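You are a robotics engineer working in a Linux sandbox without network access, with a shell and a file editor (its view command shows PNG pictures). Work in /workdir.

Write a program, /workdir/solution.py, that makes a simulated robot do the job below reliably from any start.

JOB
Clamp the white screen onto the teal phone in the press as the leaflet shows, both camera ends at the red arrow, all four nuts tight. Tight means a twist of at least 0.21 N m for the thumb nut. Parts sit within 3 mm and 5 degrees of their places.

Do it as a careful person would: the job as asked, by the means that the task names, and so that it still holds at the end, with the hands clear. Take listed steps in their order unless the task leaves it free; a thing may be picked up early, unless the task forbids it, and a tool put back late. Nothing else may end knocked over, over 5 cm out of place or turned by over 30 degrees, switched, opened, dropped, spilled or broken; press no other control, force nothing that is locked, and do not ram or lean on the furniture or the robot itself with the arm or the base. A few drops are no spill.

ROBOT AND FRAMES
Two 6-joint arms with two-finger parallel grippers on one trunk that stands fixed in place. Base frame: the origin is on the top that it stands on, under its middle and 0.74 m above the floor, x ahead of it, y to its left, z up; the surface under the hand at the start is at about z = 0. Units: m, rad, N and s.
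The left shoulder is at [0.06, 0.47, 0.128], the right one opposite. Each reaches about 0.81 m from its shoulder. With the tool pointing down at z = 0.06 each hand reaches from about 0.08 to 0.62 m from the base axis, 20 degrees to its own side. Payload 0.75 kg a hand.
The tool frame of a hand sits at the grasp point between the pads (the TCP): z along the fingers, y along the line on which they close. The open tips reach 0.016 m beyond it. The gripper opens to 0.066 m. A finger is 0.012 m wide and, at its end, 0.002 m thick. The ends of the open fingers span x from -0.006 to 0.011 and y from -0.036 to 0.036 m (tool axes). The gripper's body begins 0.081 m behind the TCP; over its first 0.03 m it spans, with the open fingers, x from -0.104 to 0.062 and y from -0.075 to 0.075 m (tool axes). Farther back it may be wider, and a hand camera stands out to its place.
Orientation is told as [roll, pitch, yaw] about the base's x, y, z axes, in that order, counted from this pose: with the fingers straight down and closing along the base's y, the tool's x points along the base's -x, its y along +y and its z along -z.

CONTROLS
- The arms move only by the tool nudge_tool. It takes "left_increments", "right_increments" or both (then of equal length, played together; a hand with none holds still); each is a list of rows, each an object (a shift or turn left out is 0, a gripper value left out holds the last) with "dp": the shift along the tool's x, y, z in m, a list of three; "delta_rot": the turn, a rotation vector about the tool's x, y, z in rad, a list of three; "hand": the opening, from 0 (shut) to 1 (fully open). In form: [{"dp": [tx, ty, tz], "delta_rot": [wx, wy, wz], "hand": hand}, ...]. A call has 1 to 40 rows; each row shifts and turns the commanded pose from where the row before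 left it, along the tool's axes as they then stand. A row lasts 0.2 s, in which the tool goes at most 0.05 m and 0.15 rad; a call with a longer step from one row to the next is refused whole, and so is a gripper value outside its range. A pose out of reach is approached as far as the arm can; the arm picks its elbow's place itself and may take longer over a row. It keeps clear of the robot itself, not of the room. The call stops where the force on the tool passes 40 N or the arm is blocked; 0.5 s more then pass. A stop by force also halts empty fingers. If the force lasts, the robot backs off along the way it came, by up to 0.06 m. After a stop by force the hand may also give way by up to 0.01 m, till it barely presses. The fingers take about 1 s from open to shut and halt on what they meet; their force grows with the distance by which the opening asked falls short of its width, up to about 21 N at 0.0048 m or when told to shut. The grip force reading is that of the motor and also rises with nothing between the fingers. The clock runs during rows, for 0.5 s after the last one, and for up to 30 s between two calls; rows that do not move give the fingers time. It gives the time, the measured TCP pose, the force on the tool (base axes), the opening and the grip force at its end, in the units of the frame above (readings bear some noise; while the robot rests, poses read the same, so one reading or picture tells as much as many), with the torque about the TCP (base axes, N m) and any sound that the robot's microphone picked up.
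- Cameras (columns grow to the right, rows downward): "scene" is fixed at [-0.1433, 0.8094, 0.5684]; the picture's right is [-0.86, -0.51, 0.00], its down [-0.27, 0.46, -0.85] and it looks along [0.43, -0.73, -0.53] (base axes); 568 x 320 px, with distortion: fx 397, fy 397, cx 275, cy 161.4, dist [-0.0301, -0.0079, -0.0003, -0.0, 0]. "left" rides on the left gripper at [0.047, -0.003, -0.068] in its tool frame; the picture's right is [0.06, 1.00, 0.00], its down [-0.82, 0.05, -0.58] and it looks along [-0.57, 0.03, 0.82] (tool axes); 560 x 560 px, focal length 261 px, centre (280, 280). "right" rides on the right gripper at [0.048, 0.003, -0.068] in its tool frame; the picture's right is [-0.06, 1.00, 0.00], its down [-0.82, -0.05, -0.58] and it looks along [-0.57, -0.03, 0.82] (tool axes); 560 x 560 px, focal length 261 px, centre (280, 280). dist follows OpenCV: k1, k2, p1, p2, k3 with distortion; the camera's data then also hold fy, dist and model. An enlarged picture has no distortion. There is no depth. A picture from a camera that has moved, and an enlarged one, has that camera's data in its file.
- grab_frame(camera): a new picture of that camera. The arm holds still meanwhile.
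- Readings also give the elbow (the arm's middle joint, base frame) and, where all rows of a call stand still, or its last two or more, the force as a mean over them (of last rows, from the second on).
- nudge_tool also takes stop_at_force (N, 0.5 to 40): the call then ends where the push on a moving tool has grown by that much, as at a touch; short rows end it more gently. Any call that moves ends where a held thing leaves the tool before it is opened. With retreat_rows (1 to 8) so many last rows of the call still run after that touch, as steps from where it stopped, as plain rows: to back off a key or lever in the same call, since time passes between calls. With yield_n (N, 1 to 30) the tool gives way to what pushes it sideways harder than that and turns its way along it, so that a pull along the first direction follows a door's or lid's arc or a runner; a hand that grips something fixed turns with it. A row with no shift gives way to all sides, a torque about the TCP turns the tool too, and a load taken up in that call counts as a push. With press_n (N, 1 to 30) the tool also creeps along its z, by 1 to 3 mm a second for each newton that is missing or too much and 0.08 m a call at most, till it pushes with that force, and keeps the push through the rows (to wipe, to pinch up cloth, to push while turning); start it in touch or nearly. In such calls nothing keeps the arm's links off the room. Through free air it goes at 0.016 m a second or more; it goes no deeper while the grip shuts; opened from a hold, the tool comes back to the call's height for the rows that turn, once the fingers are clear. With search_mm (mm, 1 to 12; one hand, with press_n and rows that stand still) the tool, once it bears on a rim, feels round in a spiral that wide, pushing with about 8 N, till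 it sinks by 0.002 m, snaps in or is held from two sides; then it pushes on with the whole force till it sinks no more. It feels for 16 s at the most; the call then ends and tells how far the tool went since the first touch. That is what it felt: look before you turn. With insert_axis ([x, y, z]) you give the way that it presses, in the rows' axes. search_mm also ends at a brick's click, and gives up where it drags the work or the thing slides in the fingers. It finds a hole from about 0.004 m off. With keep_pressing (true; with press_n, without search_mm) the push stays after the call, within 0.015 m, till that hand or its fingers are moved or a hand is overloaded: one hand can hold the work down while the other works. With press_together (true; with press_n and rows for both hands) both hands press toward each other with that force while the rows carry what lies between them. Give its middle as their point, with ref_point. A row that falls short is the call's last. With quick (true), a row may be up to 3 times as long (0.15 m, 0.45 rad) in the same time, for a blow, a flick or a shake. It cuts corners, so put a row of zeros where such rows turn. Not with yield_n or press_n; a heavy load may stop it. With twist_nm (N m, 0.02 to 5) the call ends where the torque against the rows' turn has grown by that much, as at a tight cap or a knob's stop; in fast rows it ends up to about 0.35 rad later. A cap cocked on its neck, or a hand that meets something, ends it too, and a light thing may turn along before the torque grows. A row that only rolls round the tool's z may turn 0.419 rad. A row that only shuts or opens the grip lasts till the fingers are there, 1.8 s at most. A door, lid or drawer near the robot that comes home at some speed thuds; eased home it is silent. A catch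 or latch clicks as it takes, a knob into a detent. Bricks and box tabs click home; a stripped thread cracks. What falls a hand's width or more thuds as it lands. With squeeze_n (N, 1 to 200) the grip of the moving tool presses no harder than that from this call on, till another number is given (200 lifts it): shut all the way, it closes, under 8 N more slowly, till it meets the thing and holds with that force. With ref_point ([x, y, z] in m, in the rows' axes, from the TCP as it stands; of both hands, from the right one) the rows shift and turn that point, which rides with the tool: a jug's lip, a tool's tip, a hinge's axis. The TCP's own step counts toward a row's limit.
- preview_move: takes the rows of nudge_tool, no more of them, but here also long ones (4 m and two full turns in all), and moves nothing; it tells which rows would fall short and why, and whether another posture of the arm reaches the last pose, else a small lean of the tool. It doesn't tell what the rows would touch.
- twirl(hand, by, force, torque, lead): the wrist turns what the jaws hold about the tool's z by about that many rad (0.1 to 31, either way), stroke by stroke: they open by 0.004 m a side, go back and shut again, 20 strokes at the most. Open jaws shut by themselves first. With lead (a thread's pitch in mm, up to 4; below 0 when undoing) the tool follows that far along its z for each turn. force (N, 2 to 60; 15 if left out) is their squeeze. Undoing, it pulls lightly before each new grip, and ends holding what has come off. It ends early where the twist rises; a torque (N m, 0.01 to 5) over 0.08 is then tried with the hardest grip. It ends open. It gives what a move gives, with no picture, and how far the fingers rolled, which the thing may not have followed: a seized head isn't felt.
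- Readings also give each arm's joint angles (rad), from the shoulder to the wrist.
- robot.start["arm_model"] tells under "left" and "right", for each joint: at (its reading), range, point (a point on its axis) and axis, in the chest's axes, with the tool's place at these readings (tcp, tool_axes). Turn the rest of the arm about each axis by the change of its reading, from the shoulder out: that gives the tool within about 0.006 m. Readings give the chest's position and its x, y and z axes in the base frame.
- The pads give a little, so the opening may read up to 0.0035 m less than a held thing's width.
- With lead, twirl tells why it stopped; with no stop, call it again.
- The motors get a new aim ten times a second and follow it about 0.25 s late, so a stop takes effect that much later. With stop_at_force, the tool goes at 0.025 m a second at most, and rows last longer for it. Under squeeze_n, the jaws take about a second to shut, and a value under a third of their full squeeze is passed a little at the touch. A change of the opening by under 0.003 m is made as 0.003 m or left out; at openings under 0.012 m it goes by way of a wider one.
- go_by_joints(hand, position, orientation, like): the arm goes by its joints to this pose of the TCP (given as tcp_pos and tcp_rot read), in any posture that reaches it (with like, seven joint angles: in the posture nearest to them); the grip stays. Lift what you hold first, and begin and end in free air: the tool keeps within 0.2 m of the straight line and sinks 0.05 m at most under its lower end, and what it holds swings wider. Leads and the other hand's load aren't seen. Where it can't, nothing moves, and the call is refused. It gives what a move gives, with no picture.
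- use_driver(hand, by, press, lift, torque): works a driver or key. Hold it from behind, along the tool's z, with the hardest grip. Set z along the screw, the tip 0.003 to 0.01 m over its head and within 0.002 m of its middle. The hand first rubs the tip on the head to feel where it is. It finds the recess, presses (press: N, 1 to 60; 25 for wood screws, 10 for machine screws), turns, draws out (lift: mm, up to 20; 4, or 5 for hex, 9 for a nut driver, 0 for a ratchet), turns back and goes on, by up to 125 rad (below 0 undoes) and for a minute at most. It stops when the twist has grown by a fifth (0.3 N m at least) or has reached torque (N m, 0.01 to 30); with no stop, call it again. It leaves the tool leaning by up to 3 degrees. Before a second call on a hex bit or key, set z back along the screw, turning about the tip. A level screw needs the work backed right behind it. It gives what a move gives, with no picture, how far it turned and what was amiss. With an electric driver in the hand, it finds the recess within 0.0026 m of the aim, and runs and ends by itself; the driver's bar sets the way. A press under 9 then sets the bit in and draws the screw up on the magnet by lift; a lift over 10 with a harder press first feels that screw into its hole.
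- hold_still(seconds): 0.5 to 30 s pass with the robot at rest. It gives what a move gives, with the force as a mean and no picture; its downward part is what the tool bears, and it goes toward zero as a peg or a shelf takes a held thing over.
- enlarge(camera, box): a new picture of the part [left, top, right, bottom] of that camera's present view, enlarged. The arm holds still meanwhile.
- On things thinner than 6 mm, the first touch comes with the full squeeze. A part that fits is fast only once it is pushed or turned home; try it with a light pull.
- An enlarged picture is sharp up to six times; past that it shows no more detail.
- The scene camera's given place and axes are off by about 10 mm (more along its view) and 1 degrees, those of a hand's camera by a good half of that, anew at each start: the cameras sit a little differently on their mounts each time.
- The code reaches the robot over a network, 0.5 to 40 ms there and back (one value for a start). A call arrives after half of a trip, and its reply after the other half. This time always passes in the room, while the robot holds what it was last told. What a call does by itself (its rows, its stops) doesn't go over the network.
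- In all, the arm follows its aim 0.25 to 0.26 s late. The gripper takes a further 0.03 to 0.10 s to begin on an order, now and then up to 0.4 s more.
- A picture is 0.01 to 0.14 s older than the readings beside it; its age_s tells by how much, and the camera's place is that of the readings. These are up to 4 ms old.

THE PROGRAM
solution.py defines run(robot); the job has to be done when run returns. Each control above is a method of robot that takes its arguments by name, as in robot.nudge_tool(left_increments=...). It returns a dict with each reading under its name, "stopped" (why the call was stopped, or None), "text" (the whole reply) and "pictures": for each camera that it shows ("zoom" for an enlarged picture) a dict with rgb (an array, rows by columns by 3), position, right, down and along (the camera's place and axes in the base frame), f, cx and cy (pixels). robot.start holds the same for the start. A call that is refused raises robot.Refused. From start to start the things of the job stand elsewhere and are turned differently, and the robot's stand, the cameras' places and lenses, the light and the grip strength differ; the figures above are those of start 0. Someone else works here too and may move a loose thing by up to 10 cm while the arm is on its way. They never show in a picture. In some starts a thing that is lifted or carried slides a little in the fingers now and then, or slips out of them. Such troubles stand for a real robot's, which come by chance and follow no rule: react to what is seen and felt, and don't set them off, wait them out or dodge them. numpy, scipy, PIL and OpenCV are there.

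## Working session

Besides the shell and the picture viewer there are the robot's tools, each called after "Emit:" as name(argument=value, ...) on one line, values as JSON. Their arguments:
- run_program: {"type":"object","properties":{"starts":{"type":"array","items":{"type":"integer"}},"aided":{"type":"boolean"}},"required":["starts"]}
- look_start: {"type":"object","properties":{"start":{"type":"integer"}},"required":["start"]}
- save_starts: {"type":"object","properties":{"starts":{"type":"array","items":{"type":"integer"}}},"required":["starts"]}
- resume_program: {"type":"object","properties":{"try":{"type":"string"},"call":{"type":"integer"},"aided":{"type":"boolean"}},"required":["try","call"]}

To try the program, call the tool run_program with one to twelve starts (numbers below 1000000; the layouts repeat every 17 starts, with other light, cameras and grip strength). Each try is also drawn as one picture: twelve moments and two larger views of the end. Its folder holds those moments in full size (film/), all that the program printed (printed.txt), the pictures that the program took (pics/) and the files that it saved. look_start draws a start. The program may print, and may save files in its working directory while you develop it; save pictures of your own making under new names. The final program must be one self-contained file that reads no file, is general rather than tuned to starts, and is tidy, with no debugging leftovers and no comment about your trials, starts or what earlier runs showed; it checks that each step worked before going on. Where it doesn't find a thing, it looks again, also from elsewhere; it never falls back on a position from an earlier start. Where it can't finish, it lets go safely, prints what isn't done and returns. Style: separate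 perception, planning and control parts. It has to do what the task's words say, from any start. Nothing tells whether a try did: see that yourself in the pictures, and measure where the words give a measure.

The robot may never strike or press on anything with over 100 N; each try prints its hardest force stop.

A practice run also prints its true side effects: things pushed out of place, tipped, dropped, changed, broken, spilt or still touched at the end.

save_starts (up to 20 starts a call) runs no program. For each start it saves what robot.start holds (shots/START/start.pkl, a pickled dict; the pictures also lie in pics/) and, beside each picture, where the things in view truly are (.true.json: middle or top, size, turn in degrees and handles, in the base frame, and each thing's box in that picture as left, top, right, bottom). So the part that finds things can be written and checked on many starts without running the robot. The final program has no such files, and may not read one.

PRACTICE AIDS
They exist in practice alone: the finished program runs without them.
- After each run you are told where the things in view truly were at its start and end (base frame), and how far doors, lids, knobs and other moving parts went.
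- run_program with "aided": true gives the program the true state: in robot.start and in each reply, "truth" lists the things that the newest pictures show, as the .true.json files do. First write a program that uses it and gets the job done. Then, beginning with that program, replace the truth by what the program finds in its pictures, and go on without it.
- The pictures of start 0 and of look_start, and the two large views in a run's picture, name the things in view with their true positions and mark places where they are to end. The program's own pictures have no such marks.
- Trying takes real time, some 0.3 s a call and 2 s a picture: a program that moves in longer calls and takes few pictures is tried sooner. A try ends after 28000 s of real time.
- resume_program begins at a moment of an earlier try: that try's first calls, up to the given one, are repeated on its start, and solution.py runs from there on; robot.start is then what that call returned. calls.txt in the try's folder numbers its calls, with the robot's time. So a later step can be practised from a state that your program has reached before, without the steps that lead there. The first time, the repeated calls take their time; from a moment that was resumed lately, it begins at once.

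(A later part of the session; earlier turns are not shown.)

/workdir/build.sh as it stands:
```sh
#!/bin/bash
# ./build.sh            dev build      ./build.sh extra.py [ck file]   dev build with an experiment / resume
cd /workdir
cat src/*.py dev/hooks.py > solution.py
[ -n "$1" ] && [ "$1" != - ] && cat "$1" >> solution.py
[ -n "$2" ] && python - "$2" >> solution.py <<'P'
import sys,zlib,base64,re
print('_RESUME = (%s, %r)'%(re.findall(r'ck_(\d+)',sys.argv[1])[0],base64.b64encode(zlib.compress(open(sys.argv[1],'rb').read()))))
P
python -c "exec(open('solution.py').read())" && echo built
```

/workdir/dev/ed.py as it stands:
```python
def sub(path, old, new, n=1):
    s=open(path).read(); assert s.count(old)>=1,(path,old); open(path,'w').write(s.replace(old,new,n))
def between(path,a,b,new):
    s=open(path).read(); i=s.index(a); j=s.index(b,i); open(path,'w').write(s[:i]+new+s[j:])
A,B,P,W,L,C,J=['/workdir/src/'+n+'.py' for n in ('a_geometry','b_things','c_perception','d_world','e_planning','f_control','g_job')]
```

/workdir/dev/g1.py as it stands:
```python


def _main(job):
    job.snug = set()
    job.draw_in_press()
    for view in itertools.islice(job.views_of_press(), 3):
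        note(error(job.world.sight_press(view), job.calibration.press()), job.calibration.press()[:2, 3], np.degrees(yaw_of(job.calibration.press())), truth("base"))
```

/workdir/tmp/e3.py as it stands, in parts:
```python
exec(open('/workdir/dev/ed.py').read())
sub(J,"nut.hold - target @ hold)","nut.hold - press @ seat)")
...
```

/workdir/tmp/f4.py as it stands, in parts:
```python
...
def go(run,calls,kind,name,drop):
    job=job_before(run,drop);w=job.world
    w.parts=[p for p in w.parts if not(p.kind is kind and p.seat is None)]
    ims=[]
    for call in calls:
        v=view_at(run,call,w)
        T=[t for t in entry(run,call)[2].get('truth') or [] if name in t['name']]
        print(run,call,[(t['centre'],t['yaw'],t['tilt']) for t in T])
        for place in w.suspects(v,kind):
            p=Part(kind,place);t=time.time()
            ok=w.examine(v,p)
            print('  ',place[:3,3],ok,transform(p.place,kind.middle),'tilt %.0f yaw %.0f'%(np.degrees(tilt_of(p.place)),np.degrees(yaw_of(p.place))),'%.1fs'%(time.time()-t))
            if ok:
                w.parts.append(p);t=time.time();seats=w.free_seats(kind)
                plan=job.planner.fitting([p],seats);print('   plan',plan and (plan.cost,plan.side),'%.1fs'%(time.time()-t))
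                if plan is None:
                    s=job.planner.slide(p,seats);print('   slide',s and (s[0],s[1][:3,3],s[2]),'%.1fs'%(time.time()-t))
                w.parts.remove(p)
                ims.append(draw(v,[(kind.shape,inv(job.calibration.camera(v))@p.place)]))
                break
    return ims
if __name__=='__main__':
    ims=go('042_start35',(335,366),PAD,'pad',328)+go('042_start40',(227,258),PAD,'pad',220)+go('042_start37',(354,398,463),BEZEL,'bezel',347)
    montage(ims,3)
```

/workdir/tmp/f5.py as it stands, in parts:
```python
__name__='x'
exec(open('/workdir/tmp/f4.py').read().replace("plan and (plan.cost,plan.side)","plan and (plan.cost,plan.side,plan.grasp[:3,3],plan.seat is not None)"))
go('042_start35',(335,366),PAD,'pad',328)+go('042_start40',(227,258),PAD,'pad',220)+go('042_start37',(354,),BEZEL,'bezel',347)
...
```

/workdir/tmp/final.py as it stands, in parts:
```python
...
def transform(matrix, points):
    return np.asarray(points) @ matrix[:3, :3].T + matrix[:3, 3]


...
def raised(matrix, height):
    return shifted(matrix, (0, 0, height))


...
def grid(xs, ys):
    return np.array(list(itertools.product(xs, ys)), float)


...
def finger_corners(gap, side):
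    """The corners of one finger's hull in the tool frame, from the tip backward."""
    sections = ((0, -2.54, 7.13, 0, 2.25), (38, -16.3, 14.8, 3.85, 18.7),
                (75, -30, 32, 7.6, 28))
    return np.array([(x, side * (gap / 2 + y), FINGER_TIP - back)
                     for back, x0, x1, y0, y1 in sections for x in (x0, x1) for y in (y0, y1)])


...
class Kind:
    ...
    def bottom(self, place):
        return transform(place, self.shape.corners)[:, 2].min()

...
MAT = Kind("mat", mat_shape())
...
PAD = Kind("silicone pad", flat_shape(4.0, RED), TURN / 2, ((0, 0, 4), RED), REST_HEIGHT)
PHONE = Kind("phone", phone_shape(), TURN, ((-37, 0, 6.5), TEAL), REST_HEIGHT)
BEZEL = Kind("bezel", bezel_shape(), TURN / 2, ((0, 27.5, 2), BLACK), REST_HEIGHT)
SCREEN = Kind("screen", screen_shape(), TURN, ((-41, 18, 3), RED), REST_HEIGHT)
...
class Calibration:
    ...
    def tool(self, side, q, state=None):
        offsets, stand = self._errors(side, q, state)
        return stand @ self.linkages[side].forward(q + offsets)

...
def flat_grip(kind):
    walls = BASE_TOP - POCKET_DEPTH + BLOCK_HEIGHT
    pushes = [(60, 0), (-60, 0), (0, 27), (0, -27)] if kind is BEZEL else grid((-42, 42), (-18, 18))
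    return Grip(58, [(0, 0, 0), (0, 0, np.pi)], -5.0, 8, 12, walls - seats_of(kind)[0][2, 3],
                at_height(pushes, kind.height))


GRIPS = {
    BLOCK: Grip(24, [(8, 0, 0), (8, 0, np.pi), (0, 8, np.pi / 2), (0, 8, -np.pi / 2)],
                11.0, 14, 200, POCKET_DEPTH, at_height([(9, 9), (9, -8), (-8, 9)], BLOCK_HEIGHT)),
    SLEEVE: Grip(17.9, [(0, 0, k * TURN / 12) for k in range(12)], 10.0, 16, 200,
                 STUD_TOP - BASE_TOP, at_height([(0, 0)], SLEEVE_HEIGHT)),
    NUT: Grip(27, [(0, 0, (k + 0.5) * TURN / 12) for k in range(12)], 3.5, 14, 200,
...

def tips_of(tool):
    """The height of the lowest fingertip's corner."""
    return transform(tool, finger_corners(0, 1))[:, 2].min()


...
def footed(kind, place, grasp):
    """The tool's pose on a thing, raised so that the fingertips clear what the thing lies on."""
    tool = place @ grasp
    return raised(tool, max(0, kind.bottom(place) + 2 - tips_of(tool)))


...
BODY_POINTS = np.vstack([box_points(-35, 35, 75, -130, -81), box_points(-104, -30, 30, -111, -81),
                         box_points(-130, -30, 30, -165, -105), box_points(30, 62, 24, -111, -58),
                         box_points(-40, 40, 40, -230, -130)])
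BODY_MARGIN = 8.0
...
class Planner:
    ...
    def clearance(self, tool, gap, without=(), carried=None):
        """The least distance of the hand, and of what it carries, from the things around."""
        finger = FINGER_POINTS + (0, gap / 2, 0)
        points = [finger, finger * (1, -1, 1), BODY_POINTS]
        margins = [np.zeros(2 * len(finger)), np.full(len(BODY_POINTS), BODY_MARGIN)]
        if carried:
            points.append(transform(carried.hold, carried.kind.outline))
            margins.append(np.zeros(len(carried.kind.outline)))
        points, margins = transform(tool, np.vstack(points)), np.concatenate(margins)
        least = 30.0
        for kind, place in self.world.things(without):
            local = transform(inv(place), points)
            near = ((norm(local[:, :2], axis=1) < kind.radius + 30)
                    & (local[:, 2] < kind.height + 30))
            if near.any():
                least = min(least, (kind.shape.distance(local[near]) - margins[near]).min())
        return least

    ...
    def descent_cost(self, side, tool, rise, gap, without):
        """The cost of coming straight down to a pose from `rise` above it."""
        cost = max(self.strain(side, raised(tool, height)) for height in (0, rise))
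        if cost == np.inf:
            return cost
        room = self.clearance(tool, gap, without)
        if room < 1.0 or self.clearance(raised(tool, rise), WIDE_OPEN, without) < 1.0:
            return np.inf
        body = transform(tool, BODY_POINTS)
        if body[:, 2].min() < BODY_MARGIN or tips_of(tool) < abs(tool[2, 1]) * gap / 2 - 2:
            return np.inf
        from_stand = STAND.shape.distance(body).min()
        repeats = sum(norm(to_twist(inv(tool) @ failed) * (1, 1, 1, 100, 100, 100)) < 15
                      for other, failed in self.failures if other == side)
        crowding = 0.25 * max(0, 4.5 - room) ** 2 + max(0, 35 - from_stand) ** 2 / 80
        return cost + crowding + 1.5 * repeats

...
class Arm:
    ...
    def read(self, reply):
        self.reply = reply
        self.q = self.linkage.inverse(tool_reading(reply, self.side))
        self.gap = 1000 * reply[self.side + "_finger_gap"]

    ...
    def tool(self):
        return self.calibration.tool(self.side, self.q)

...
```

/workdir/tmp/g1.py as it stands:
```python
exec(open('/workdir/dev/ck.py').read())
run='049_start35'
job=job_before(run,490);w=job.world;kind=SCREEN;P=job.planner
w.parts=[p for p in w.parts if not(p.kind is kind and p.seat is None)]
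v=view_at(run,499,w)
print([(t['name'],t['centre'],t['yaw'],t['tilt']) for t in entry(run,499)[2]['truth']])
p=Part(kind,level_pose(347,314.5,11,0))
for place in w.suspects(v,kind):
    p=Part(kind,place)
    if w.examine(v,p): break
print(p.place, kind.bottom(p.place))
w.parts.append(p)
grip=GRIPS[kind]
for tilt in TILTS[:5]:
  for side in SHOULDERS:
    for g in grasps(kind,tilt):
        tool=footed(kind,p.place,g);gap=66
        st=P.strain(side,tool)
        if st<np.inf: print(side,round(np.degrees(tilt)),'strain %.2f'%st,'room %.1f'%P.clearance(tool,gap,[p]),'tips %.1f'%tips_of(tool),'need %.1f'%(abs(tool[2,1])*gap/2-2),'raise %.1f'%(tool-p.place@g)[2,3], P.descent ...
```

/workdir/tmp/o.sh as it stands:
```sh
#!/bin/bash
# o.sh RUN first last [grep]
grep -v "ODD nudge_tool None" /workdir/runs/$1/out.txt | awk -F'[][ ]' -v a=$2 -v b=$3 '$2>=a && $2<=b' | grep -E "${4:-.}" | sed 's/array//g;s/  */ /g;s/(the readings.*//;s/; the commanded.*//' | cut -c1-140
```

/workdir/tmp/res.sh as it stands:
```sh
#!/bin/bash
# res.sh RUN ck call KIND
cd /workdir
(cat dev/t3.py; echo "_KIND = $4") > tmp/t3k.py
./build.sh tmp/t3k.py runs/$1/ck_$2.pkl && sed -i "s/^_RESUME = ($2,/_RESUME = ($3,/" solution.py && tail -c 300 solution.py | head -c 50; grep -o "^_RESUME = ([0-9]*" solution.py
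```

```bash
cd /workdir && cat src/f_control.py; cat dev/t3.py
```

```text
# ======================================================================================
# Control
# ======================================================================================

def tool_reading(reply, side):
    turn = Rotation.from_euler("xyz", reply[side + "_tcp_rot"]).as_matrix()
    return pose(1000 * np.array(reply[side + "_tcp_pos"]), turn @ FINGERS_DOWN)


def camera_reading(picture):
    left, _, right = np.linalg.svd(np.c_[picture["right"], picture["down"], picture["along"]])
    return pose(1000 * np.array(picture["position"]), left @ right)


class Stopped(Trouble):
    """A move ended early."""


class Arm:
    """Moves one arm to true poses in spite of the friction in its soft joints.

    A joint comes to rest short of its aim by its friction band, so each is aimed that much
    beyond its goal, and higher by what it gives under the `load`. The robot takes only steps from
    its last aim, which it does not report; `aim` is the estimate of that, with the variance
    `doubt` for each joint.
    """

    BANDS = np.array([0.003, 0.007, 0.008, 0.003, 0.004, 0.005])
    BANDS_PER_TORQUE = np.array([0.0015, 0, 0, 0])
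    GIVE_PER_TORQUE = np.array([0.0042, 0.006, 0.015, 0.015])

    def __init__(self, robot, side, calibration):
        self.robot, self.side, self.calibration = robot, side, calibration
        self.linkage = calibration.linkages[side]
        self.reply = self.q = self.gap = self.aim = self.doubt = None
        self.load = 0.0
        self.read(robot.start)
        self.take_aim_as_reached()

    def read(self, reply):
        self.reply = reply
        self.q = self.linkage.inverse(tool_reading(reply, self.side))
        self.gap = 1000 * reply[self.side + "_finger_gap"]

    def take_aim_as_reached(self):
        self.aim, self.doubt = self.linkage.forward(self.q), np.full(6, 0.01 ** 2)

    def tool(self):
        return self.calibration.tool(self.side, self.q)

    def lead(self):
        return self.linkage.inverse(self.aim) - self.q

    def joints(self, tool):
        q = self.calibration.joints(self.side, tool)
        if q is None:
            raise Trouble(f"a pose is out of the {self.side} arm's reach")
        return q

    def send(self, rows, **options):
        for first in range(0, len(rows), 40):
            try:
                self.read(self.robot.nudge_tool(
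                    **{self.side + "_increments": rows[first:first + 40]}, **options))
                short = "out of reach" in self.reply["text"] and "the arm fell short"
                reason = self.reply["stopped"] or short
            except self.robot.Refused as refusal:
                reason = f"a move was refused: {refusal}"
            if reason:
                self.take_aim_as_reached()
                raise Stopped(reason)

    def rows_to(self, q):
        """The rows that take the aim straight to these joint angles."""
        aim = self.linkage.forward(q)
        shift, turn = aim[:3, 3] - self.aim[:3, 3], to_twist(inv(self.aim) @ aim)[3:]
        count = int(np.ceil(max(norm(shift) / 48, norm(turn) / 0.145, 1)))
        axes = [self.aim[:3, :3] @ cv2.Rodrigues(turn * k / count)[0] for k in range(count)]
        self.aim = aim
        return [{"dp": (shift @ axis / count / 1000).tolist(), "delta_rot": (turn / count).tolist()}
                for axis in axes]

    def friction(self, q):
        """The middle and the half width of the range of leads in which each joint stays put."""
        loaded = self.linkage.gravity_torques(q, (0, 0, 0, self.load))
        total = loaded + self.linkage.gravity_torques(q)
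        return (np.r_[0, -self.GIVE_PER_TORQUE * loaded, 0],
                self.BANDS + np.r_[0, self.BANDS_PER_TORQUE * abs(total), 0])

    def lead_for(self, path):
        """The lead that brings the joints to the last of these angles, and which of them move."""
        middle, bands = self.friction(path[-1])
        ways = path[-1] - np.array([*path[::-1], self.q])
        heading = np.array([way[np.argmax(abs(way) > 2 * band) or -1]
                            for way, band in zip(ways.T, bands)])
        moving = abs(heading) > 0.001
        return np.where(moving, middle + bands * np.sign(heading),
                        self.lead().clip(middle - bands, middle + bands)), moving

    def follow(self, path, gap=None, touching=False, **options):
        """Passes through these joint angles and comes to rest at the last.

        In free air the slack is taken up first, so that all joints set off together.
        """
        start, (lead, moving) = self.q, self.lead_for(path)
        leads = [self.lead_for(path[:k + 1])[0] for k in range(len(path))]
        aims = list(np.add(path, leads))
        if not touching and abs(leads[0] - self.lead()).max() > 0.012:
            aims.insert(0, start + leads[0])
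        rows = [row for q in aims for row in self.rows_to(q)] + [{}]
        if gap is not None:
            rows[0]["hand"] = gap / WIDE_OPEN
        self.send(rows, **options)
        if not touching:
            middle, bands = self.friction(self.q)
            slid = moving & (abs(self.q - start) > 0.004)
            travel = norm((path[-1] - start) * (1, 2, 2, 1, 1, 1))
            self.doubt += (0.0015 * travel + 0.001) ** 2
            gain = np.where(slid, self.doubt / (self.doubt + (0.0012 + 0.2 * bands) ** 2), 0)
            likely = np.clip(self.lead() - gain * (self.lead() - lead),
                             middle - 1.8 * bands, middle + 1.8 * bands)
            self.aim = self.linkage.forward(self.q + likely)
            self.doubt *= 1 - gain

    def glide(self, tool, step=12.0, **options):
        """Goes straight to a pose, by about `step` for each row."""
        start = self.tool()
        shift, turn = (tool - start)[:3, 3], to_twist(inv(start) @ tool)[3:]
        count = int(np.ceil(max(norm(shift) / step, norm(turn) / 0.1, 1)))
        tools = [shifted(start @ from_twist(np.r_[0, 0, 0, share * turn]), share * shift)
                 for share in np.linspace(0, 1, count + 1)[1:]]
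        self.follow([self.joints(between) for between in tools], **options)

    def approach(self, tool, tolerance):
        """Comes down to a pose from above, anew while it ends farther off to a side than that."""
        for attempt in range(4):
            if attempt or norm((self.tool() - tool)[:3, 3] / (4, 4, 14)) > 1:
                self.glide(raised(tool, 8))
            self.glide(tool, 4.0)
            if norm((self.tool() - tool)[:2, 3]) < tolerance * (1 + attempt / 5):
                return

    def haul(self, tools):
        """Takes the hand through these poses against a load, aiming farther ahead while it lags."""
        ahead = np.zeros(3)
        for tool in (*tools, *[tools[-1]] * 12):
            self.follow([self.joints(shifted(tool, ahead))], touching=True)
            lag = (tool - self.tool())[:3, 3]
            if tool is tools[-1] and norm(lag[:2]) < 2:
                return
            ahead += lag * min(0.5, 4 / norm(lag))

    def roll(self, angle, pitch=0.0, **options):
        """Turns the last joint alone, and follows a thread of this pitch along its axis."""
        angle = np.clip(self.q[5] + angle, -2.95, 2.95) - self.q[5]
        count, sink = int(abs(angle) / 0.4) + 1, pitch * angle / TURN
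        self.aim = self.aim @ level_pose(0, 0, sink, angle)
        row = {"dp": [0, 0, sink / count / 1000], "delta_rot": [0, 0, angle / count]}
        self.send([row] * count + [{}], **options)

    def twist(self):
        """The torque with which the last joint turns the hand on, in N m."""
        return -tool_reading(self.reply, self.side)[:3, 2] @ self.reply[self.side + "_ft_torque"]

    def lift(self, height, step=12.0, **options):
        """Goes straight up by that much, or as far as the arm reaches."""
        for share in (1, 0.8, 0.6, 0.4):
            tool = raised(self.tool(), share * height)
            q = self.calibration.joints(self.side, tool)
            if q is not None and q[2] > Linkage.ELBOW_BEND + 0.2:
                return self.glide(tool, step, **options)
        raise Trouble(f"the {self.side} arm cannot lift its hand")

    def feel_in(self, width, force):
        """Feels in a spiral for the opening under what the hand holds; True if it sank in."""
        down = (self.tool()[:3, :3].T @ (0, 0, -1)).tolist()
        try:
            self.send([{}] * 3, press_n=force, search_mm=width, insert_axis=down)
        except Stopped as stop:
            return "sank" in str(stop)
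        self.take_aim_as_reached()
        return False

    def relax(self):
        """Takes the strain out of the joints, so that the hand stops leaning on what it holds."""
        self.send(self.rows_to(self.q) + [{}])

    def set_gap(self, gap, **options):
        self.send([{"hand": float(np.clip(gap / WIDE_OPEN, 0, 1))}, {}], **options)

    def shut(self):
        """Shuts the fingers and waits until they stand still."""
        before = np.inf
        while self.gap < before - 0.5:
            before = self.gap
            self.set_gap(0)

    def picture(self, box=None):
        """A view from the hand's camera at rest, enlarged to a box of pixels if one is given."""
        self.send([{}])
        if box is None:
            picture = self.robot.grab_frame(camera=self.side)["pictures"][self.side]
        else:
            picture = self.robot.enlarge(camera=self.side, box=box)["pictures"]["zoom"]
        return View(picture, self.side, self.q, self.gap)


def _main(job):
    world = job.world
    kind = _KIND
    plan = job.planner.fitting(world.loose(kind), world.free_seats(kind))
    world.parts.remove(plan.part)
    for arm in job.arms.values():
        arm.read(arm.robot.start)
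        arm.take_aim_as_reached()
    job.arm = job.arms[plan.side]
    job.parked = set()
    job.complete(kind)
    note("DONE")
```

```bash
cd /workdir && bash tmp/o.sh 049_start56 331 500 | head -120
```

```text
[331 611s] INJECTED phone 0.49 [314.95 159.57 89.57] in press frame [-100.29 -149.96 89.57]
[331 611s] TROUBLE injected drop
[338 620s] search phone [315.65 158.16]
[338 620s] NEW phone [318.12 158.52 11. ]
[340 622s] DOUBT phone sup 0.65 col 1.00 seen 0.96
[340 622s] FOUND sup 0.87 col 1.00 seen 0.95 (([318.33, 158.1 , -0.92]), ([ 0.1 , -0.1 , 0.99]))
[340 622s] SLIDE ('left', ([282.91, 131.1 , 35.83]), ([-43.3, -25. , 0. ]))
[347 662s] slide [-0. -0. 0.] [-0.61 0.61 3.16]
[348 662s] slide [-4.81 -2.78 0. ] [-0.44 0.93 3.62]
[349 663s] slide [-9.62 -5.56 0. ] [-0.16 0.85 3.58]
[350 664s] slide [-14.43 -8.33 0. ] [0.11 1.06 3.54]
[351 665s] slide [-19.25 -11.11 0. ] [-1.21 0.38 3.41]
[352 666s] slide [-24.06 -13.89 0. ] [0.37 0.89 3.46]
[353 667s] slide [-28.87 -16.67 0. ] [ 0.94 -0.66 5.21]
[354 668s] slide [-33.68 -19.44 0. ] [ 0.12 -0.44 5.48]
[355 669s] slide [-38.49 -22.22 0. ] [-0.21 2.05 4.14]
[356 670s] slide [-43.3 -25. 0. ] [0.67 1.16 3.91]
[360 675s] check press [-0.24 -0.77 0. 0. 0. 0.07] [(([256., -12., 28.]), -165.0, 0, [0.0, 0.056])]
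[360 675s] TROUBLE no arm can bring a phone to its seat
[366 680s] check press [-0.36 -0.24 0. 0. 0. -0.01] [(([256., -12., 28.]), -165.0, 0, [0.0, 0.056])]
[369 684s] search phone [274.44 132.09]
[369 684s] NEW phone [318.05 157.08 11. ]
[371 686s] DOUBT phone sup 0.59 col 1.00 seen 0.96
[371 686s] FOUND sup 0.86 col 1.00 seen 0.95 (([317.2 , 156.87, 1.33]), ([ 0.08, -0.11, 0.99]))
[371 686s] PLAN phone left cost 6.42 tilt 6 seat [256.76 -12.4 ]
[376 704s] change [-1.26 -1.31 -0.19] [ 0.42 0.29 -0.11]
[379 707s] change [-0.97 -1.12 0.28] [ 0.49 -0.26 -0.18]
[381 710s] take phone at [316.39 158.28 9.31] err [0.7 0.5 1.04 0.04 0.01 0.2 ]
[385 714s] hold [ 1.07 -2.05 5.53 4.57 14.31 1.68] gap 58.1 SLID
[386 717s] arrived [ 0.48 0.76 -3.45 0.45 -0.35 0.16] bend 0.84
[388 718s] hold [ 1.82 -0.02 2.25 -0.02 5.01 0.53] gap 58.5 SLID
[390 718s] press [ 0.01 0.13 0.3 -0.11 0.17 -0.02]
[393 721s] press [ 0. 0.02 0.28 -0.01 0.1 0.07]
[395 722s] hold [ 0.54 -3.92 0.5 16.02 16.89 -5.88] gap 54.7 SLID
[395 722s] TROUBLE as the phone is held, the fingers do not fit into the press
[402 732s] PLAN phone left cost 0.70 tilt 0 seat [257.23 -12.13]
[407 740s] DOUBT phone None
[407 740s] FOUND None None
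[407 740s] change [0. 0. 0.] [ 0. -0. -0.]
[411 752s] search phone [261.71 -10.58]
[411 752s] suspect phone [371.44 342.73 0. ]
[413 756s] DOUBT phone None
[413 756s] FOUND None None
[413 756s] suspect phone [235. -39.01 14. ]
[415 758s] DOUBT phone None
[415 758s] FOUND sup 0.82 col 0.94 seen 1.00 (([240.55, -27.01, 21.16]), ([ 0.1 , -0.02, 0.99]))
[415 758s] PLAN phone right cost 1.44 tilt 6 seat [257.23 -12.13]
[418 764s] NEW sleeve [460.34 61.44 0. ]
[420 766s] DOUBT sleeve None
[420 766s] FOUND None None
[422 770s] DOUBT phone sup 0.89 col 0.97 seen 1.00
[422 770s] FOUND sup 0.88 col 0.97 seen 1.00 (([240.4 , -28.39, 24.56]), ([0.11, 0.02, 0.99]))
[422 770s] change [0.82 1.37 3.55] [ 2.42 -0.26 0.14]
[425 774s] change [0.45 1.59 3.63] [ 2.84 -0.41 0.07]
[427 777s] take phone at [240.49 -28.66 31.69] err [-1.12 0.69 -0.17 -0.21 -0.25 0.17]
[431 781s] hold [-0.14 -0.5 -1.98 1.02 0.79 0.15] gap 57.8 SLID
[432 782s] arrived [-1.24 -0.18 -0.55 -0.43 0.21 0.35] bend 1.16
[434 783s] hold [ 0. 0.02 0.03 -0.4 -0.1 0.05] gap 57.8 
[436 784s] press [ 0.01 0.02 0.16 -0.01 0.13 -0.01]
[439 786s] press [-0.1 -0.01 0.18 0.07 0.05 0.05]
[441 787s] hold [ 0. -0. -0.03 0.45 0.11 -0.1 ] gap 57.8 
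[441 787s] ready [ 0.39 -0.38 24.43 -0.6 0.27 0.12] [ 1.4 -0.48 9.46]
[442 789s] above [-0.24 -0.54 16.82 0. 0. -0.38]
[443 790s] down [-0.35 1.4 11.12 0.17 -0.19 0.5 ]
[446 794s] checkpoint
[448 795s] RESULT phone sup 0.87 col 1.00 seen 0.95 [ 0.81 -0.27 0.69 0.02 -1.14 -0.05]
[448 795s] checkpoint
[448 795s] PLAN bezel left cost 0.67 tilt 0 seat [257.33 -12.24]
[452 805s] change [0. 0. 0.] [ 0. 0. -0.]
[455 810s] search bezel [376.94 186.71]
[455 810s] suspect bezel [398.64 278.52 0. ]
[457 812s] DOUBT bezel None
[457 812s] FOUND None None
[457 812s] suspect bezel [297. 40.34 14. ]
[459 814s] DOUBT bezel sup 0.61 col 0.70 seen 0.32
[459 814s] FOUND sup 0.61 col 0.70 seen 0.32 (([293.6 , 44.65, 12.29]), ([ 0., -0., 1.]))
[459 814s] SLIDE ('left', ([282.49, 70.69, 30.32]), ([-35. , 60.62, 0. ]))
[462 828s] DOUBT bezel None
[462 828s] FOUND None None
[462 828s] TROUBLE no arm can bring a bezel to its seat
[468 840s] search bezel [293.6 44.65]
[468 840s] suspect bezel [505.91 139.82 0. ]
[470 842s] DOUBT bezel None
[470 842s] FOUND None None
[470 842s] suspect bezel [302.13 44.13 14. ]
[472 844s] DOUBT bezel None
[472 844s] FOUND sup 0.73 col 0.85 seen 0.70 (([280.94, -5.71, 27.86]), ([-0. , 0.29, 0.96]))
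[472 844s] PLAN bezel right cost 3.45 tilt 0 seat [257.33 -12.24]
[478 868s] DOUBT bezel sup 0.62 col 0.96 seen 0.81
[478 868s] FOUND sup 0.73 col 1.00 seen 0.80 (([283.48, -7.12, 20.26]), ([0.01, 0.23, 0.97]))
[478 868s] change [ 0.7 -5.51 -8.18] [-3.89 -0.41 0.48]
[478 868s] SLIDE None
[478 868s] TROUBLE no arm can bring a bezel to its seat
[484 904s] check press [-0.04 0.25 0. 0. 0. -0.02] [(([256., -12., 28.]), -165.0, 0, [0.0, 0.056])]
[487 906s] search bezel [283.31 -6.96]
[487 906s] NEW sleeve [356.34 267.59 0. ]
[489 908s] DOUBT sleeve None
[489 908s] FOUND None None
[489 908s] NEW sleeve [373.55 270.5 0. ]
[491 911s] DOUBT sleeve None
[491 911s] FOUND None None
[491 911s] suspect bezel [400.99 4.23 0. ]
[493 915s] DOUBT bezel None
[493 915s] FOUND None None
[493 915s] suspect bezel [388.71 -2.32 14. ]
[495 917s] DOUBT bezel None
[495 917s] FOUND None None
[495 917s] suspect bezel [278.07 -46.14 28. ]
[497 918s] DOUBT bezel None
[497 918s] FOUND None None
[497 918s] suspect bezel [285.5 -9.57 42. ]
[499 920s] DOUBT bezel None
[499 920s] FOUND sup 0.78 col 1.00 seen 0.89 (([283.82, -7.18, 20.55]), ([0. , 0.23, 0.97]))
[499 920s] SLIDE ('left', ([329.42, 37.53, 44.84]), ([ 0., 35., 0.]))
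```

```bash
cd /workdir && cat > tmp/e1.py <<'E'
exec(open('/workdir/dev/ed.py').read())
sub(L,'''def tips_of(tool):
    """The height of the lowest fingertip's corner."""
    return transform(tool, finger_corners(0, 1))[:, 2].min()
''','''def tips_of(tool, gap=0.0):
    """The height of the lowest fingertip's corner."""
    return min(transform(tool, finger_corners(gap, side))[:, 2].min() for side in (1, -1))
''')
sub(L,'''    tool = place @ grasp
    return raised(tool, max(0, kind.bottom(place) + 2 - tips_of(tool)))
''','''    tool, grip = place @ grasp, GRIPS[kind]
    return raised(tool, max(0, kind.bottom(place) + 2 - tips_of(tool, grip.width + grip.spare)))
''')
sub(L,'''tips_of(tool) < abs(tool[2, 1]) * gap / 2 - 2:''','''tips_of(tool, gap) < -2:''')
sub(L,'''            if near.any():
                least =''','''            if near.any() and kind is not MAT:
                least =''')
sub(L,'''    pushes = [(60, 0), (-60, 0), (0, 27), (0, -27)] if kind is BEZEL else grid((-42, 42), (-18, 18))
''','''    pushes = ([(60, 0), (-60, 0), (0, 27), (0, -27)] if kind is BEZEL
              else grid((-42, 42), (-18, 18)))
''')
E
python tmp/e1.py && ./build.sh && python tmp/g1.py | tail -12; cat > tmp/g2.py <<'E'
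__name__='x'
exec(open('/workdir/tmp/f4.py').read().replace("plan and (plan.cost,plan.side)","plan and (plan.cost,plan.side,plan.grasp[:3,3],plan.seat is not None)"))
go('049_start35',(499,525),SCREEN,'screen',490)+go('049_start56',(340,371),PHONE,'phone',331)+go('042_start35',(335,366),PAD,'pad',328)+go('042_start40',(227,258),PAD,'pad',220)
E
python tmp/g2.py 2>&1 | grep -v "^\[0" | cut -c1-170; cat dev/rl.py | head -30
```

```text
built
 [  0.04  -0.17   0.98   8.56]
 [  0.     0.     0.     1.  ]] 1.5606812739490392
left 0 strain 0.09 room 15.0 tips 9.2 need 3.6 raise 6.1 0.09134812692727985
left 0 strain 0.10 room 19.6 tips 9.2 need 3.6 raise 6.1 0.10637338636646054
left 6 strain 0.11 room 17.7 tips 9.2 need 3.6 raise 6.1 0.10538498301386191
left 6 strain 0.12 room 17.1 tips 9.2 need 3.6 raise 5.7 0.11970067842752545
left -6 strain 0.08 room 13.2 tips 9.2 need 3.6 raise 5.7 0.07983966762200201
left -6 strain 0.09 room 22.3 tips 9.2 need 3.6 raise 6.1 0.09528734468798084
left 12 strain 0.12 room 20.5 tips 9.2 need 3.6 raise 6.1 0.12018310061323188
left 12 strain 0.13 room 14.7 tips 9.2 need 3.6 raise 5.8 0.1349110304764158
left -12 strain 0.07 room 11.7 tips 9.2 need 3.6 raise 5.8 0.07071898973702283
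left -12 strain 0.08 room 24.3 tips 9.2 need 3.6 raise 6.1 0.08489460142304099
049_start35 499 [([0.295, -0.046, 0.029], -73.0, 0), ([0.35, 0.316, 0.012], -113.0, 10)]
   [348.26 315.4    0.  ] True [347.46 315.24  10.04] tilt 10 yaw -113 1.6s
   plan (np.float64(0.9669415253108007), 'left', array([ 0.27, -0.  , 12.26]), True) 0.1s
049_start35 525 [([0.295, -0.046, 0.029], -73.0, 0), ([0.351, 0.316, 0.011], -114.0, 12)]
   [351.93 315.4    0.  ] True [349.09 315.37  10.14] tilt 12 yaw -114 1.5s
   plan (np.float64(0.964059848323574), 'left', array([ 0.27, -0.  , 12.26]), True) 0.1s
049_start56 340 [([0.317, 0.159, 0.013], -122.0, 7)]
   [320.07 156.99   0.  ] True [318.31 158.05  10.65] tilt 8 yaw -123 1.6s
   plan (np.float64(3.5463398634052137), 'left', array([30.3 ,  0.  , 11.13]), True) 7.8s
049_start56 371 [([0.316, 0.157, 0.014], -122.0, 7)]
   [320.07 156.99   0.  ] True [317.14 156.99  12.28] tilt 8 yaw -123 1.7s
   plan (np.float64(3.004047755630338), 'left', array([17.37,  0.  , 11.31]), True) 6.7s
042_start35 335 [([0.288, 0.063, 0.035], -87.0, 42)]
   [297.35  66.08   0.  ] True [284.64  62.96  35.41] tilt 43 yaw 93 0.6s
   plan (np.float64(3.1652763357478695), 'left', array([12.93,  0.  , 11.79]), True) 9.7s
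042_start35 366 [([0.288, 0.063, 0.035], -87.0, 42)]
   [297.35  88.1    0.  ] False [297.35  88.1    2.  ] tilt 0 yaw 101 0.6s
   [293.68  73.42  14.  ] True [285.19  62.1   36.73] tilt 42 yaw 93 0.7s
   plan (np.float64(3.160658705385658), 'left', array([12.93,  0.  , 11.79]), True) 9.9s
042_start40 227 [([0.351, 0.044, 0.038], -76.0, 40)]
   [356.09  77.09   0.  ] False [356.09  77.09   2.  ] tilt 0 yaw 106 0.6s
   [352.42  77.09  14.  ] True [349.05  45.09  37.04] tilt 40 yaw 105 0.7s
   plan (np.float64(5.934963542980563), 'left', array([29.41, -0.  , 12.54]), True) 13.1s
042_start40 258 [([0.351, 0.044, 0.038], -76.0, 40)]
   [337.73  88.1    0.  ] False [337.73  88.1    2.  ] tilt 0 yaw 106 0.4s
   [337.73  77.09  14.  ] True [347.74  44.5   44.26] tilt 41 yaw 105 0.5s
   plan (np.float64(3.596177516268612), 'left', array([15.41, -0.  , 12.54]), True) 11.9s
# read a run's log
exec(open('/workdir/dev/off.py').read())
def load(run):
    out=[];f=open(f'/workdir/runs/{run}/log.pkl','rb')
    while True:
        try: out.append(pickle.load(f))
        except EOFError: return out
def pic(r):
    p=list(r['pictures'].values())[0];return {**p,'rgb':cv2.imdecode(np.frombuffer(p['rgb'],'u1'),1)}
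def joints(log,side):
    aim=rdt(log[0][2],side);out=[]
    for i,(n,kw,r) in enumerate(log):
        if n!='nudge_tool' or side+'_increments' not in kw: continue
        for row in kw[side+'_increments']: aim=aim@from_twist(np.r_[np.array(row.get('dp',(0,0,0)))*1e3,row.get('delta_rot',(0,0,0))])
        M=rdt(r,side)
        out.append((i,len(kw[side+'_increments']),LK[side].inverse(aim),LK[side].inverse(M),aim,M,r))
        if r['stopped']: aim=M
    return out
```

```bash
cd /workdir && cat > tmp/e1.py <<'E'
exec(open('/workdir/dev/ed.py').read())
sub(L,'''        body = transform(tool, BODY_POINTS)
        if body[:, 2].min() < BODY_MARGIN or tips_of(tool, gap) < -2:
''','''        body, steep = transform(tool, BODY_POINTS), abs(tool[2, 1]) > 0.36
        if body[:, 2].min() < BODY_MARGIN or tips_of(tool, gap) < (8 if steep else -2):
''')
E
python tmp/e1.py && ./build.sh && python tmp/g2.py 2>&1 | grep -v "^\[0" | cut -c1-170; tmp/res.sh 049_start35 474 490 SCREEN
```

```text
built
049_start35 499 [([0.295, -0.046, 0.029], -73.0, 0), ([0.35, 0.316, 0.012], -113.0, 10)]
   [348.26 315.4    0.  ] True [347.46 315.24  10.04] tilt 10 yaw -113 1.6s
   plan (np.float64(0.9669415253108007), 'left', array([ 0.27, -0.  , 12.26]), True) 0.1s
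049_start35 525 [([0.295, -0.046, 0.029], -73.0, 0), ([0.351, 0.316, 0.011], -114.0, 12)]
   [351.93 315.4    0.  ] True [349.09 315.37  10.14] tilt 12 yaw -114 1.6s
   plan (np.float64(0.964059848323574), 'left', array([ 0.27, -0.  , 12.26]), True) 0.1s
049_start56 340 [([0.317, 0.159, 0.013], -122.0, 7)]
   [320.07 156.99   0.  ] True [318.31 158.05  10.65] tilt 8 yaw -123 1.7s
   plan (np.float64(3.5463398634052137), 'left', array([30.3 ,  0.  , 11.13]), True) 7.6s
049_start56 371 [([0.316, 0.157, 0.014], -122.0, 7)]
   [320.07 156.99   0.  ] True [317.14 156.99  12.28] tilt 8 yaw -123 1.7s
   plan (np.float64(3.004047755630338), 'left', array([17.37,  0.  , 11.31]), True) 6.7s
042_start35 335 [([0.288, 0.063, 0.035], -87.0, 42)]
   [297.35  66.08   0.  ] True [284.64  62.96  35.41] tilt 43 yaw 93 0.6s
   plan None 8.3s
   slide ('left', array([269.46,  97.44,  29.04]), array([-35.  ,  60.62,   0.  ])) 18.1s
042_start35 366 [([0.288, 0.063, 0.035], -87.0, 42)]
   [297.35  88.1    0.  ] False [297.35  88.1    2.  ] tilt 0 yaw 101 0.7s
   [293.68  73.42  14.  ] True [285.19  62.1   36.73] tilt 42 yaw 93 0.7s
   plan None 8.7s
   slide ('left', array([269.63,  96.76,  30.94]), array([-35.  ,  60.62,   0.  ])) 17.6s
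042_start40 227 [([0.351, 0.044, 0.038], -76.0, 40)]
   [356.09  77.09   0.  ] False [356.09  77.09   2.  ] tilt 0 yaw 106 0.6s
   [352.42  77.09  14.  ] True [349.05  45.09  37.04] tilt 40 yaw 105 0.6s
   plan (np.float64(5.934963542980563), 'left', array([29.41, -0.  , 12.54]), True) 12.9s
042_start40 258 [([0.351, 0.044, 0.038], -76.0, 40)]
   [337.73  88.1    0.  ] False [337.73  88.1    2.  ] tilt 0 yaw 106 0.4s
   [337.73  77.09  14.  ] True [347.74  44.5   44.26] tilt 41 yaw 105 0.5s
   plan (np.float64(3.596177516268612), 'left', array([15.41, -0.  , 12.54]), True) 11.8s
built
rEWTkYWDLkYx8JEMvx64Q4RegVaHWPivV4KeyAq9CUf+UsUNIS_RESUME = (490
```

```bash
cd /workdir && grep -n -E "INJECTED|TROUBLE|PLAN|SLIDE|RESULT cushion|PUSH|pushed" runs/049_start55/out.txt | sed 's/array//g;s/  */ /g' | cut -c1-150 | grep -A40 -m1 "PLAN cushion"
```

```text
186:[416 653s] PLAN cushion left cost 1.29 tilt 18 seat [382.09 -21.5 ]
200:[447 685s] RESULT cushion sup 1.00 col 1.00 seen 0.73 [-0.95 3.87 1.11 1.81 0.23 0.1 ]
201:[450 688s] RESULT cushion sup 0.94 col 1.00 seen 0.99 [-1.42 4.29 1.59 1.71 -1.2 -0.08]
202:[450 688s] TROUBLE the cushion is not in its seat
203:[453 691s] PLAN cushion right cost 1.13 tilt 12 seat [382.19 -21.49]
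217:[489 729s] RESULT cushion sup 1.00 col 1.00 seen 0.75 [ 0.42 -0.66 3.03 -3.39 -0.64 0.07]
218:[492 733s] RESULT cushion sup 0.93 col 1.00 seen 0.99 [-0.56 -0.9 4.38 -3.54 -3.92 -0.19]
219:[492 733s] PUSH [405.69 -60.11 47.4 ] 8.4
220:[495 741s] pushed [ 0.28 1.91 -2.67 0.67 -0.55 0.05]
221:[499 745s] RESULT cushion sup 0.95 col 1.00 seen 0.86 [ 1.01 0.44 2.99 -3.6 -0.92 0.75]
222:[502 747s] RESULT cushion sup 0.95 col 1.00 seen 0.99 [ 0.15 -0.22 4.29 -3.42 -4.47 0.64]
223:[502 747s] PUSH [406.96 -59.21 47.47] 8.47
224:[505 754s] pushed [ 1.25 0.04 -2.63 0.29 -0.73 -0.2 ]
225:[509 758s] RESULT cushion sup 0.91 col 1.00 seen 0.86 [ 1.88 -0.28 3.16 -3. -1.3 1.62]
226:[512 761s] RESULT cushion sup 0.91 col 1.00 seen 0.98 [ 0.96 -0.26 3.91 -3.08 -5.45 1.7 ]
227:[512 761s] PUSH [408.37 -58.86 47.31] 8.31
228:[515 768s] pushed [ 2.18 -1.96 -2.41 0.4 -0.46 -0.22]
229:[519 772s] RESULT cushion sup 0.92 col 1.00 seen 0.87 [ 2.33 -0.42 3.13 -2.95 -1.26 2.16]
230:[522 775s] RESULT cushion sup 0.92 col 1.00 seen 0.98 [ 1.51 -0.4 3.7 -2.97 -5.59 2.2 ]
231:[522 775s] TROUBLE the cushion is not in its seat
233:[528 780s] PLAN cushion right cost 2.58 tilt 12 seat [382.68 -21.62]
247:[559 822s] RESULT cushion sup 1.00 col 1.00 seen 0.75 [ 0.2 -0.46 2.99 -3.41 -0.61 -0.17]
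248:[562 826s] RESULT cushion sup 0.94 col 1.00 seen 0.99 [ 0.08 -0.62 2.33 -1.96 -2.73 0.22]
249:[562 826s] PUSH [406.63 -60.07 43.81] 4.81
250:[565 832s] pushed [-0.18 2.25 1.07 0.82 -0.44 0.58]
251:[569 836s] RESULT cushion sup 0.96 col 1.00 seen 0.83 [ 0.83 0.63 2.69 -3.44 -0.86 0.59]
252:[572 839s] RESULT cushion sup 0.96 col 1.00 seen 0.99 [ 0.82 0.27 2.31 -2.16 -2.59 0.79]
253:[572 839s] PUSH [407.85 -58.91 43.86] 4.86
254:[575 845s] pushed [-0.14 0.5 0.94 0.42 -0.48 0.46]
255:[579 849s] RESULT cushion sup 0.94 col 1.00 seen 0.85 [ 1.36 0.45 2.69 -3.34 -0.97 1.15]
256:[582 852s] RESULT cushion sup 0.93 col 1.00 seen 0.99 [ 1.15 0.13 2.54 -2.03 -3.06 1.56]
257:[582 852s] PUSH [408.7 -58.72 44.22] 5.22
258:[585 858s] pushed [ 0.73 -0.33 0.5 0.47 -0.22 -0.02]
259:[589 863s] RESULT cushion sup 0.91 col 1.00 seen 0.85 [ 2.59 -0.63 2.88 -2.85 -1.11 2.39]
260:[592 865s] RESULT cushion sup 0.84 col 1.00 seen 0.99 [ 2.28 -0.46 2.63 -2.35 -2.61 2.5 ]
261:[592 865s] TROUBLE the cushion is not in its seat
262:[595 869s] PLAN cushion right cost 3.32 tilt 12 seat [382.44 -21.18]
276:[628 916s] RESULT cushion sup 1.00 col 1.00 seen 0.75 [-0.34 -0.94 2.97 -3.39 -0.57 0.03]
277:[631 920s] RESULT cushion sup 0.90 col 1.00 seen 0.99 [-0.56 -0.83 2.55 -2.07 -2.91 0.31]
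278:[631 920s] PUSH [406.03 -60.23 44.18] 5.18
279:[634 926s] pushed [ 1.19 1.54 0.44 0.7 -0.55 -0.08]
```

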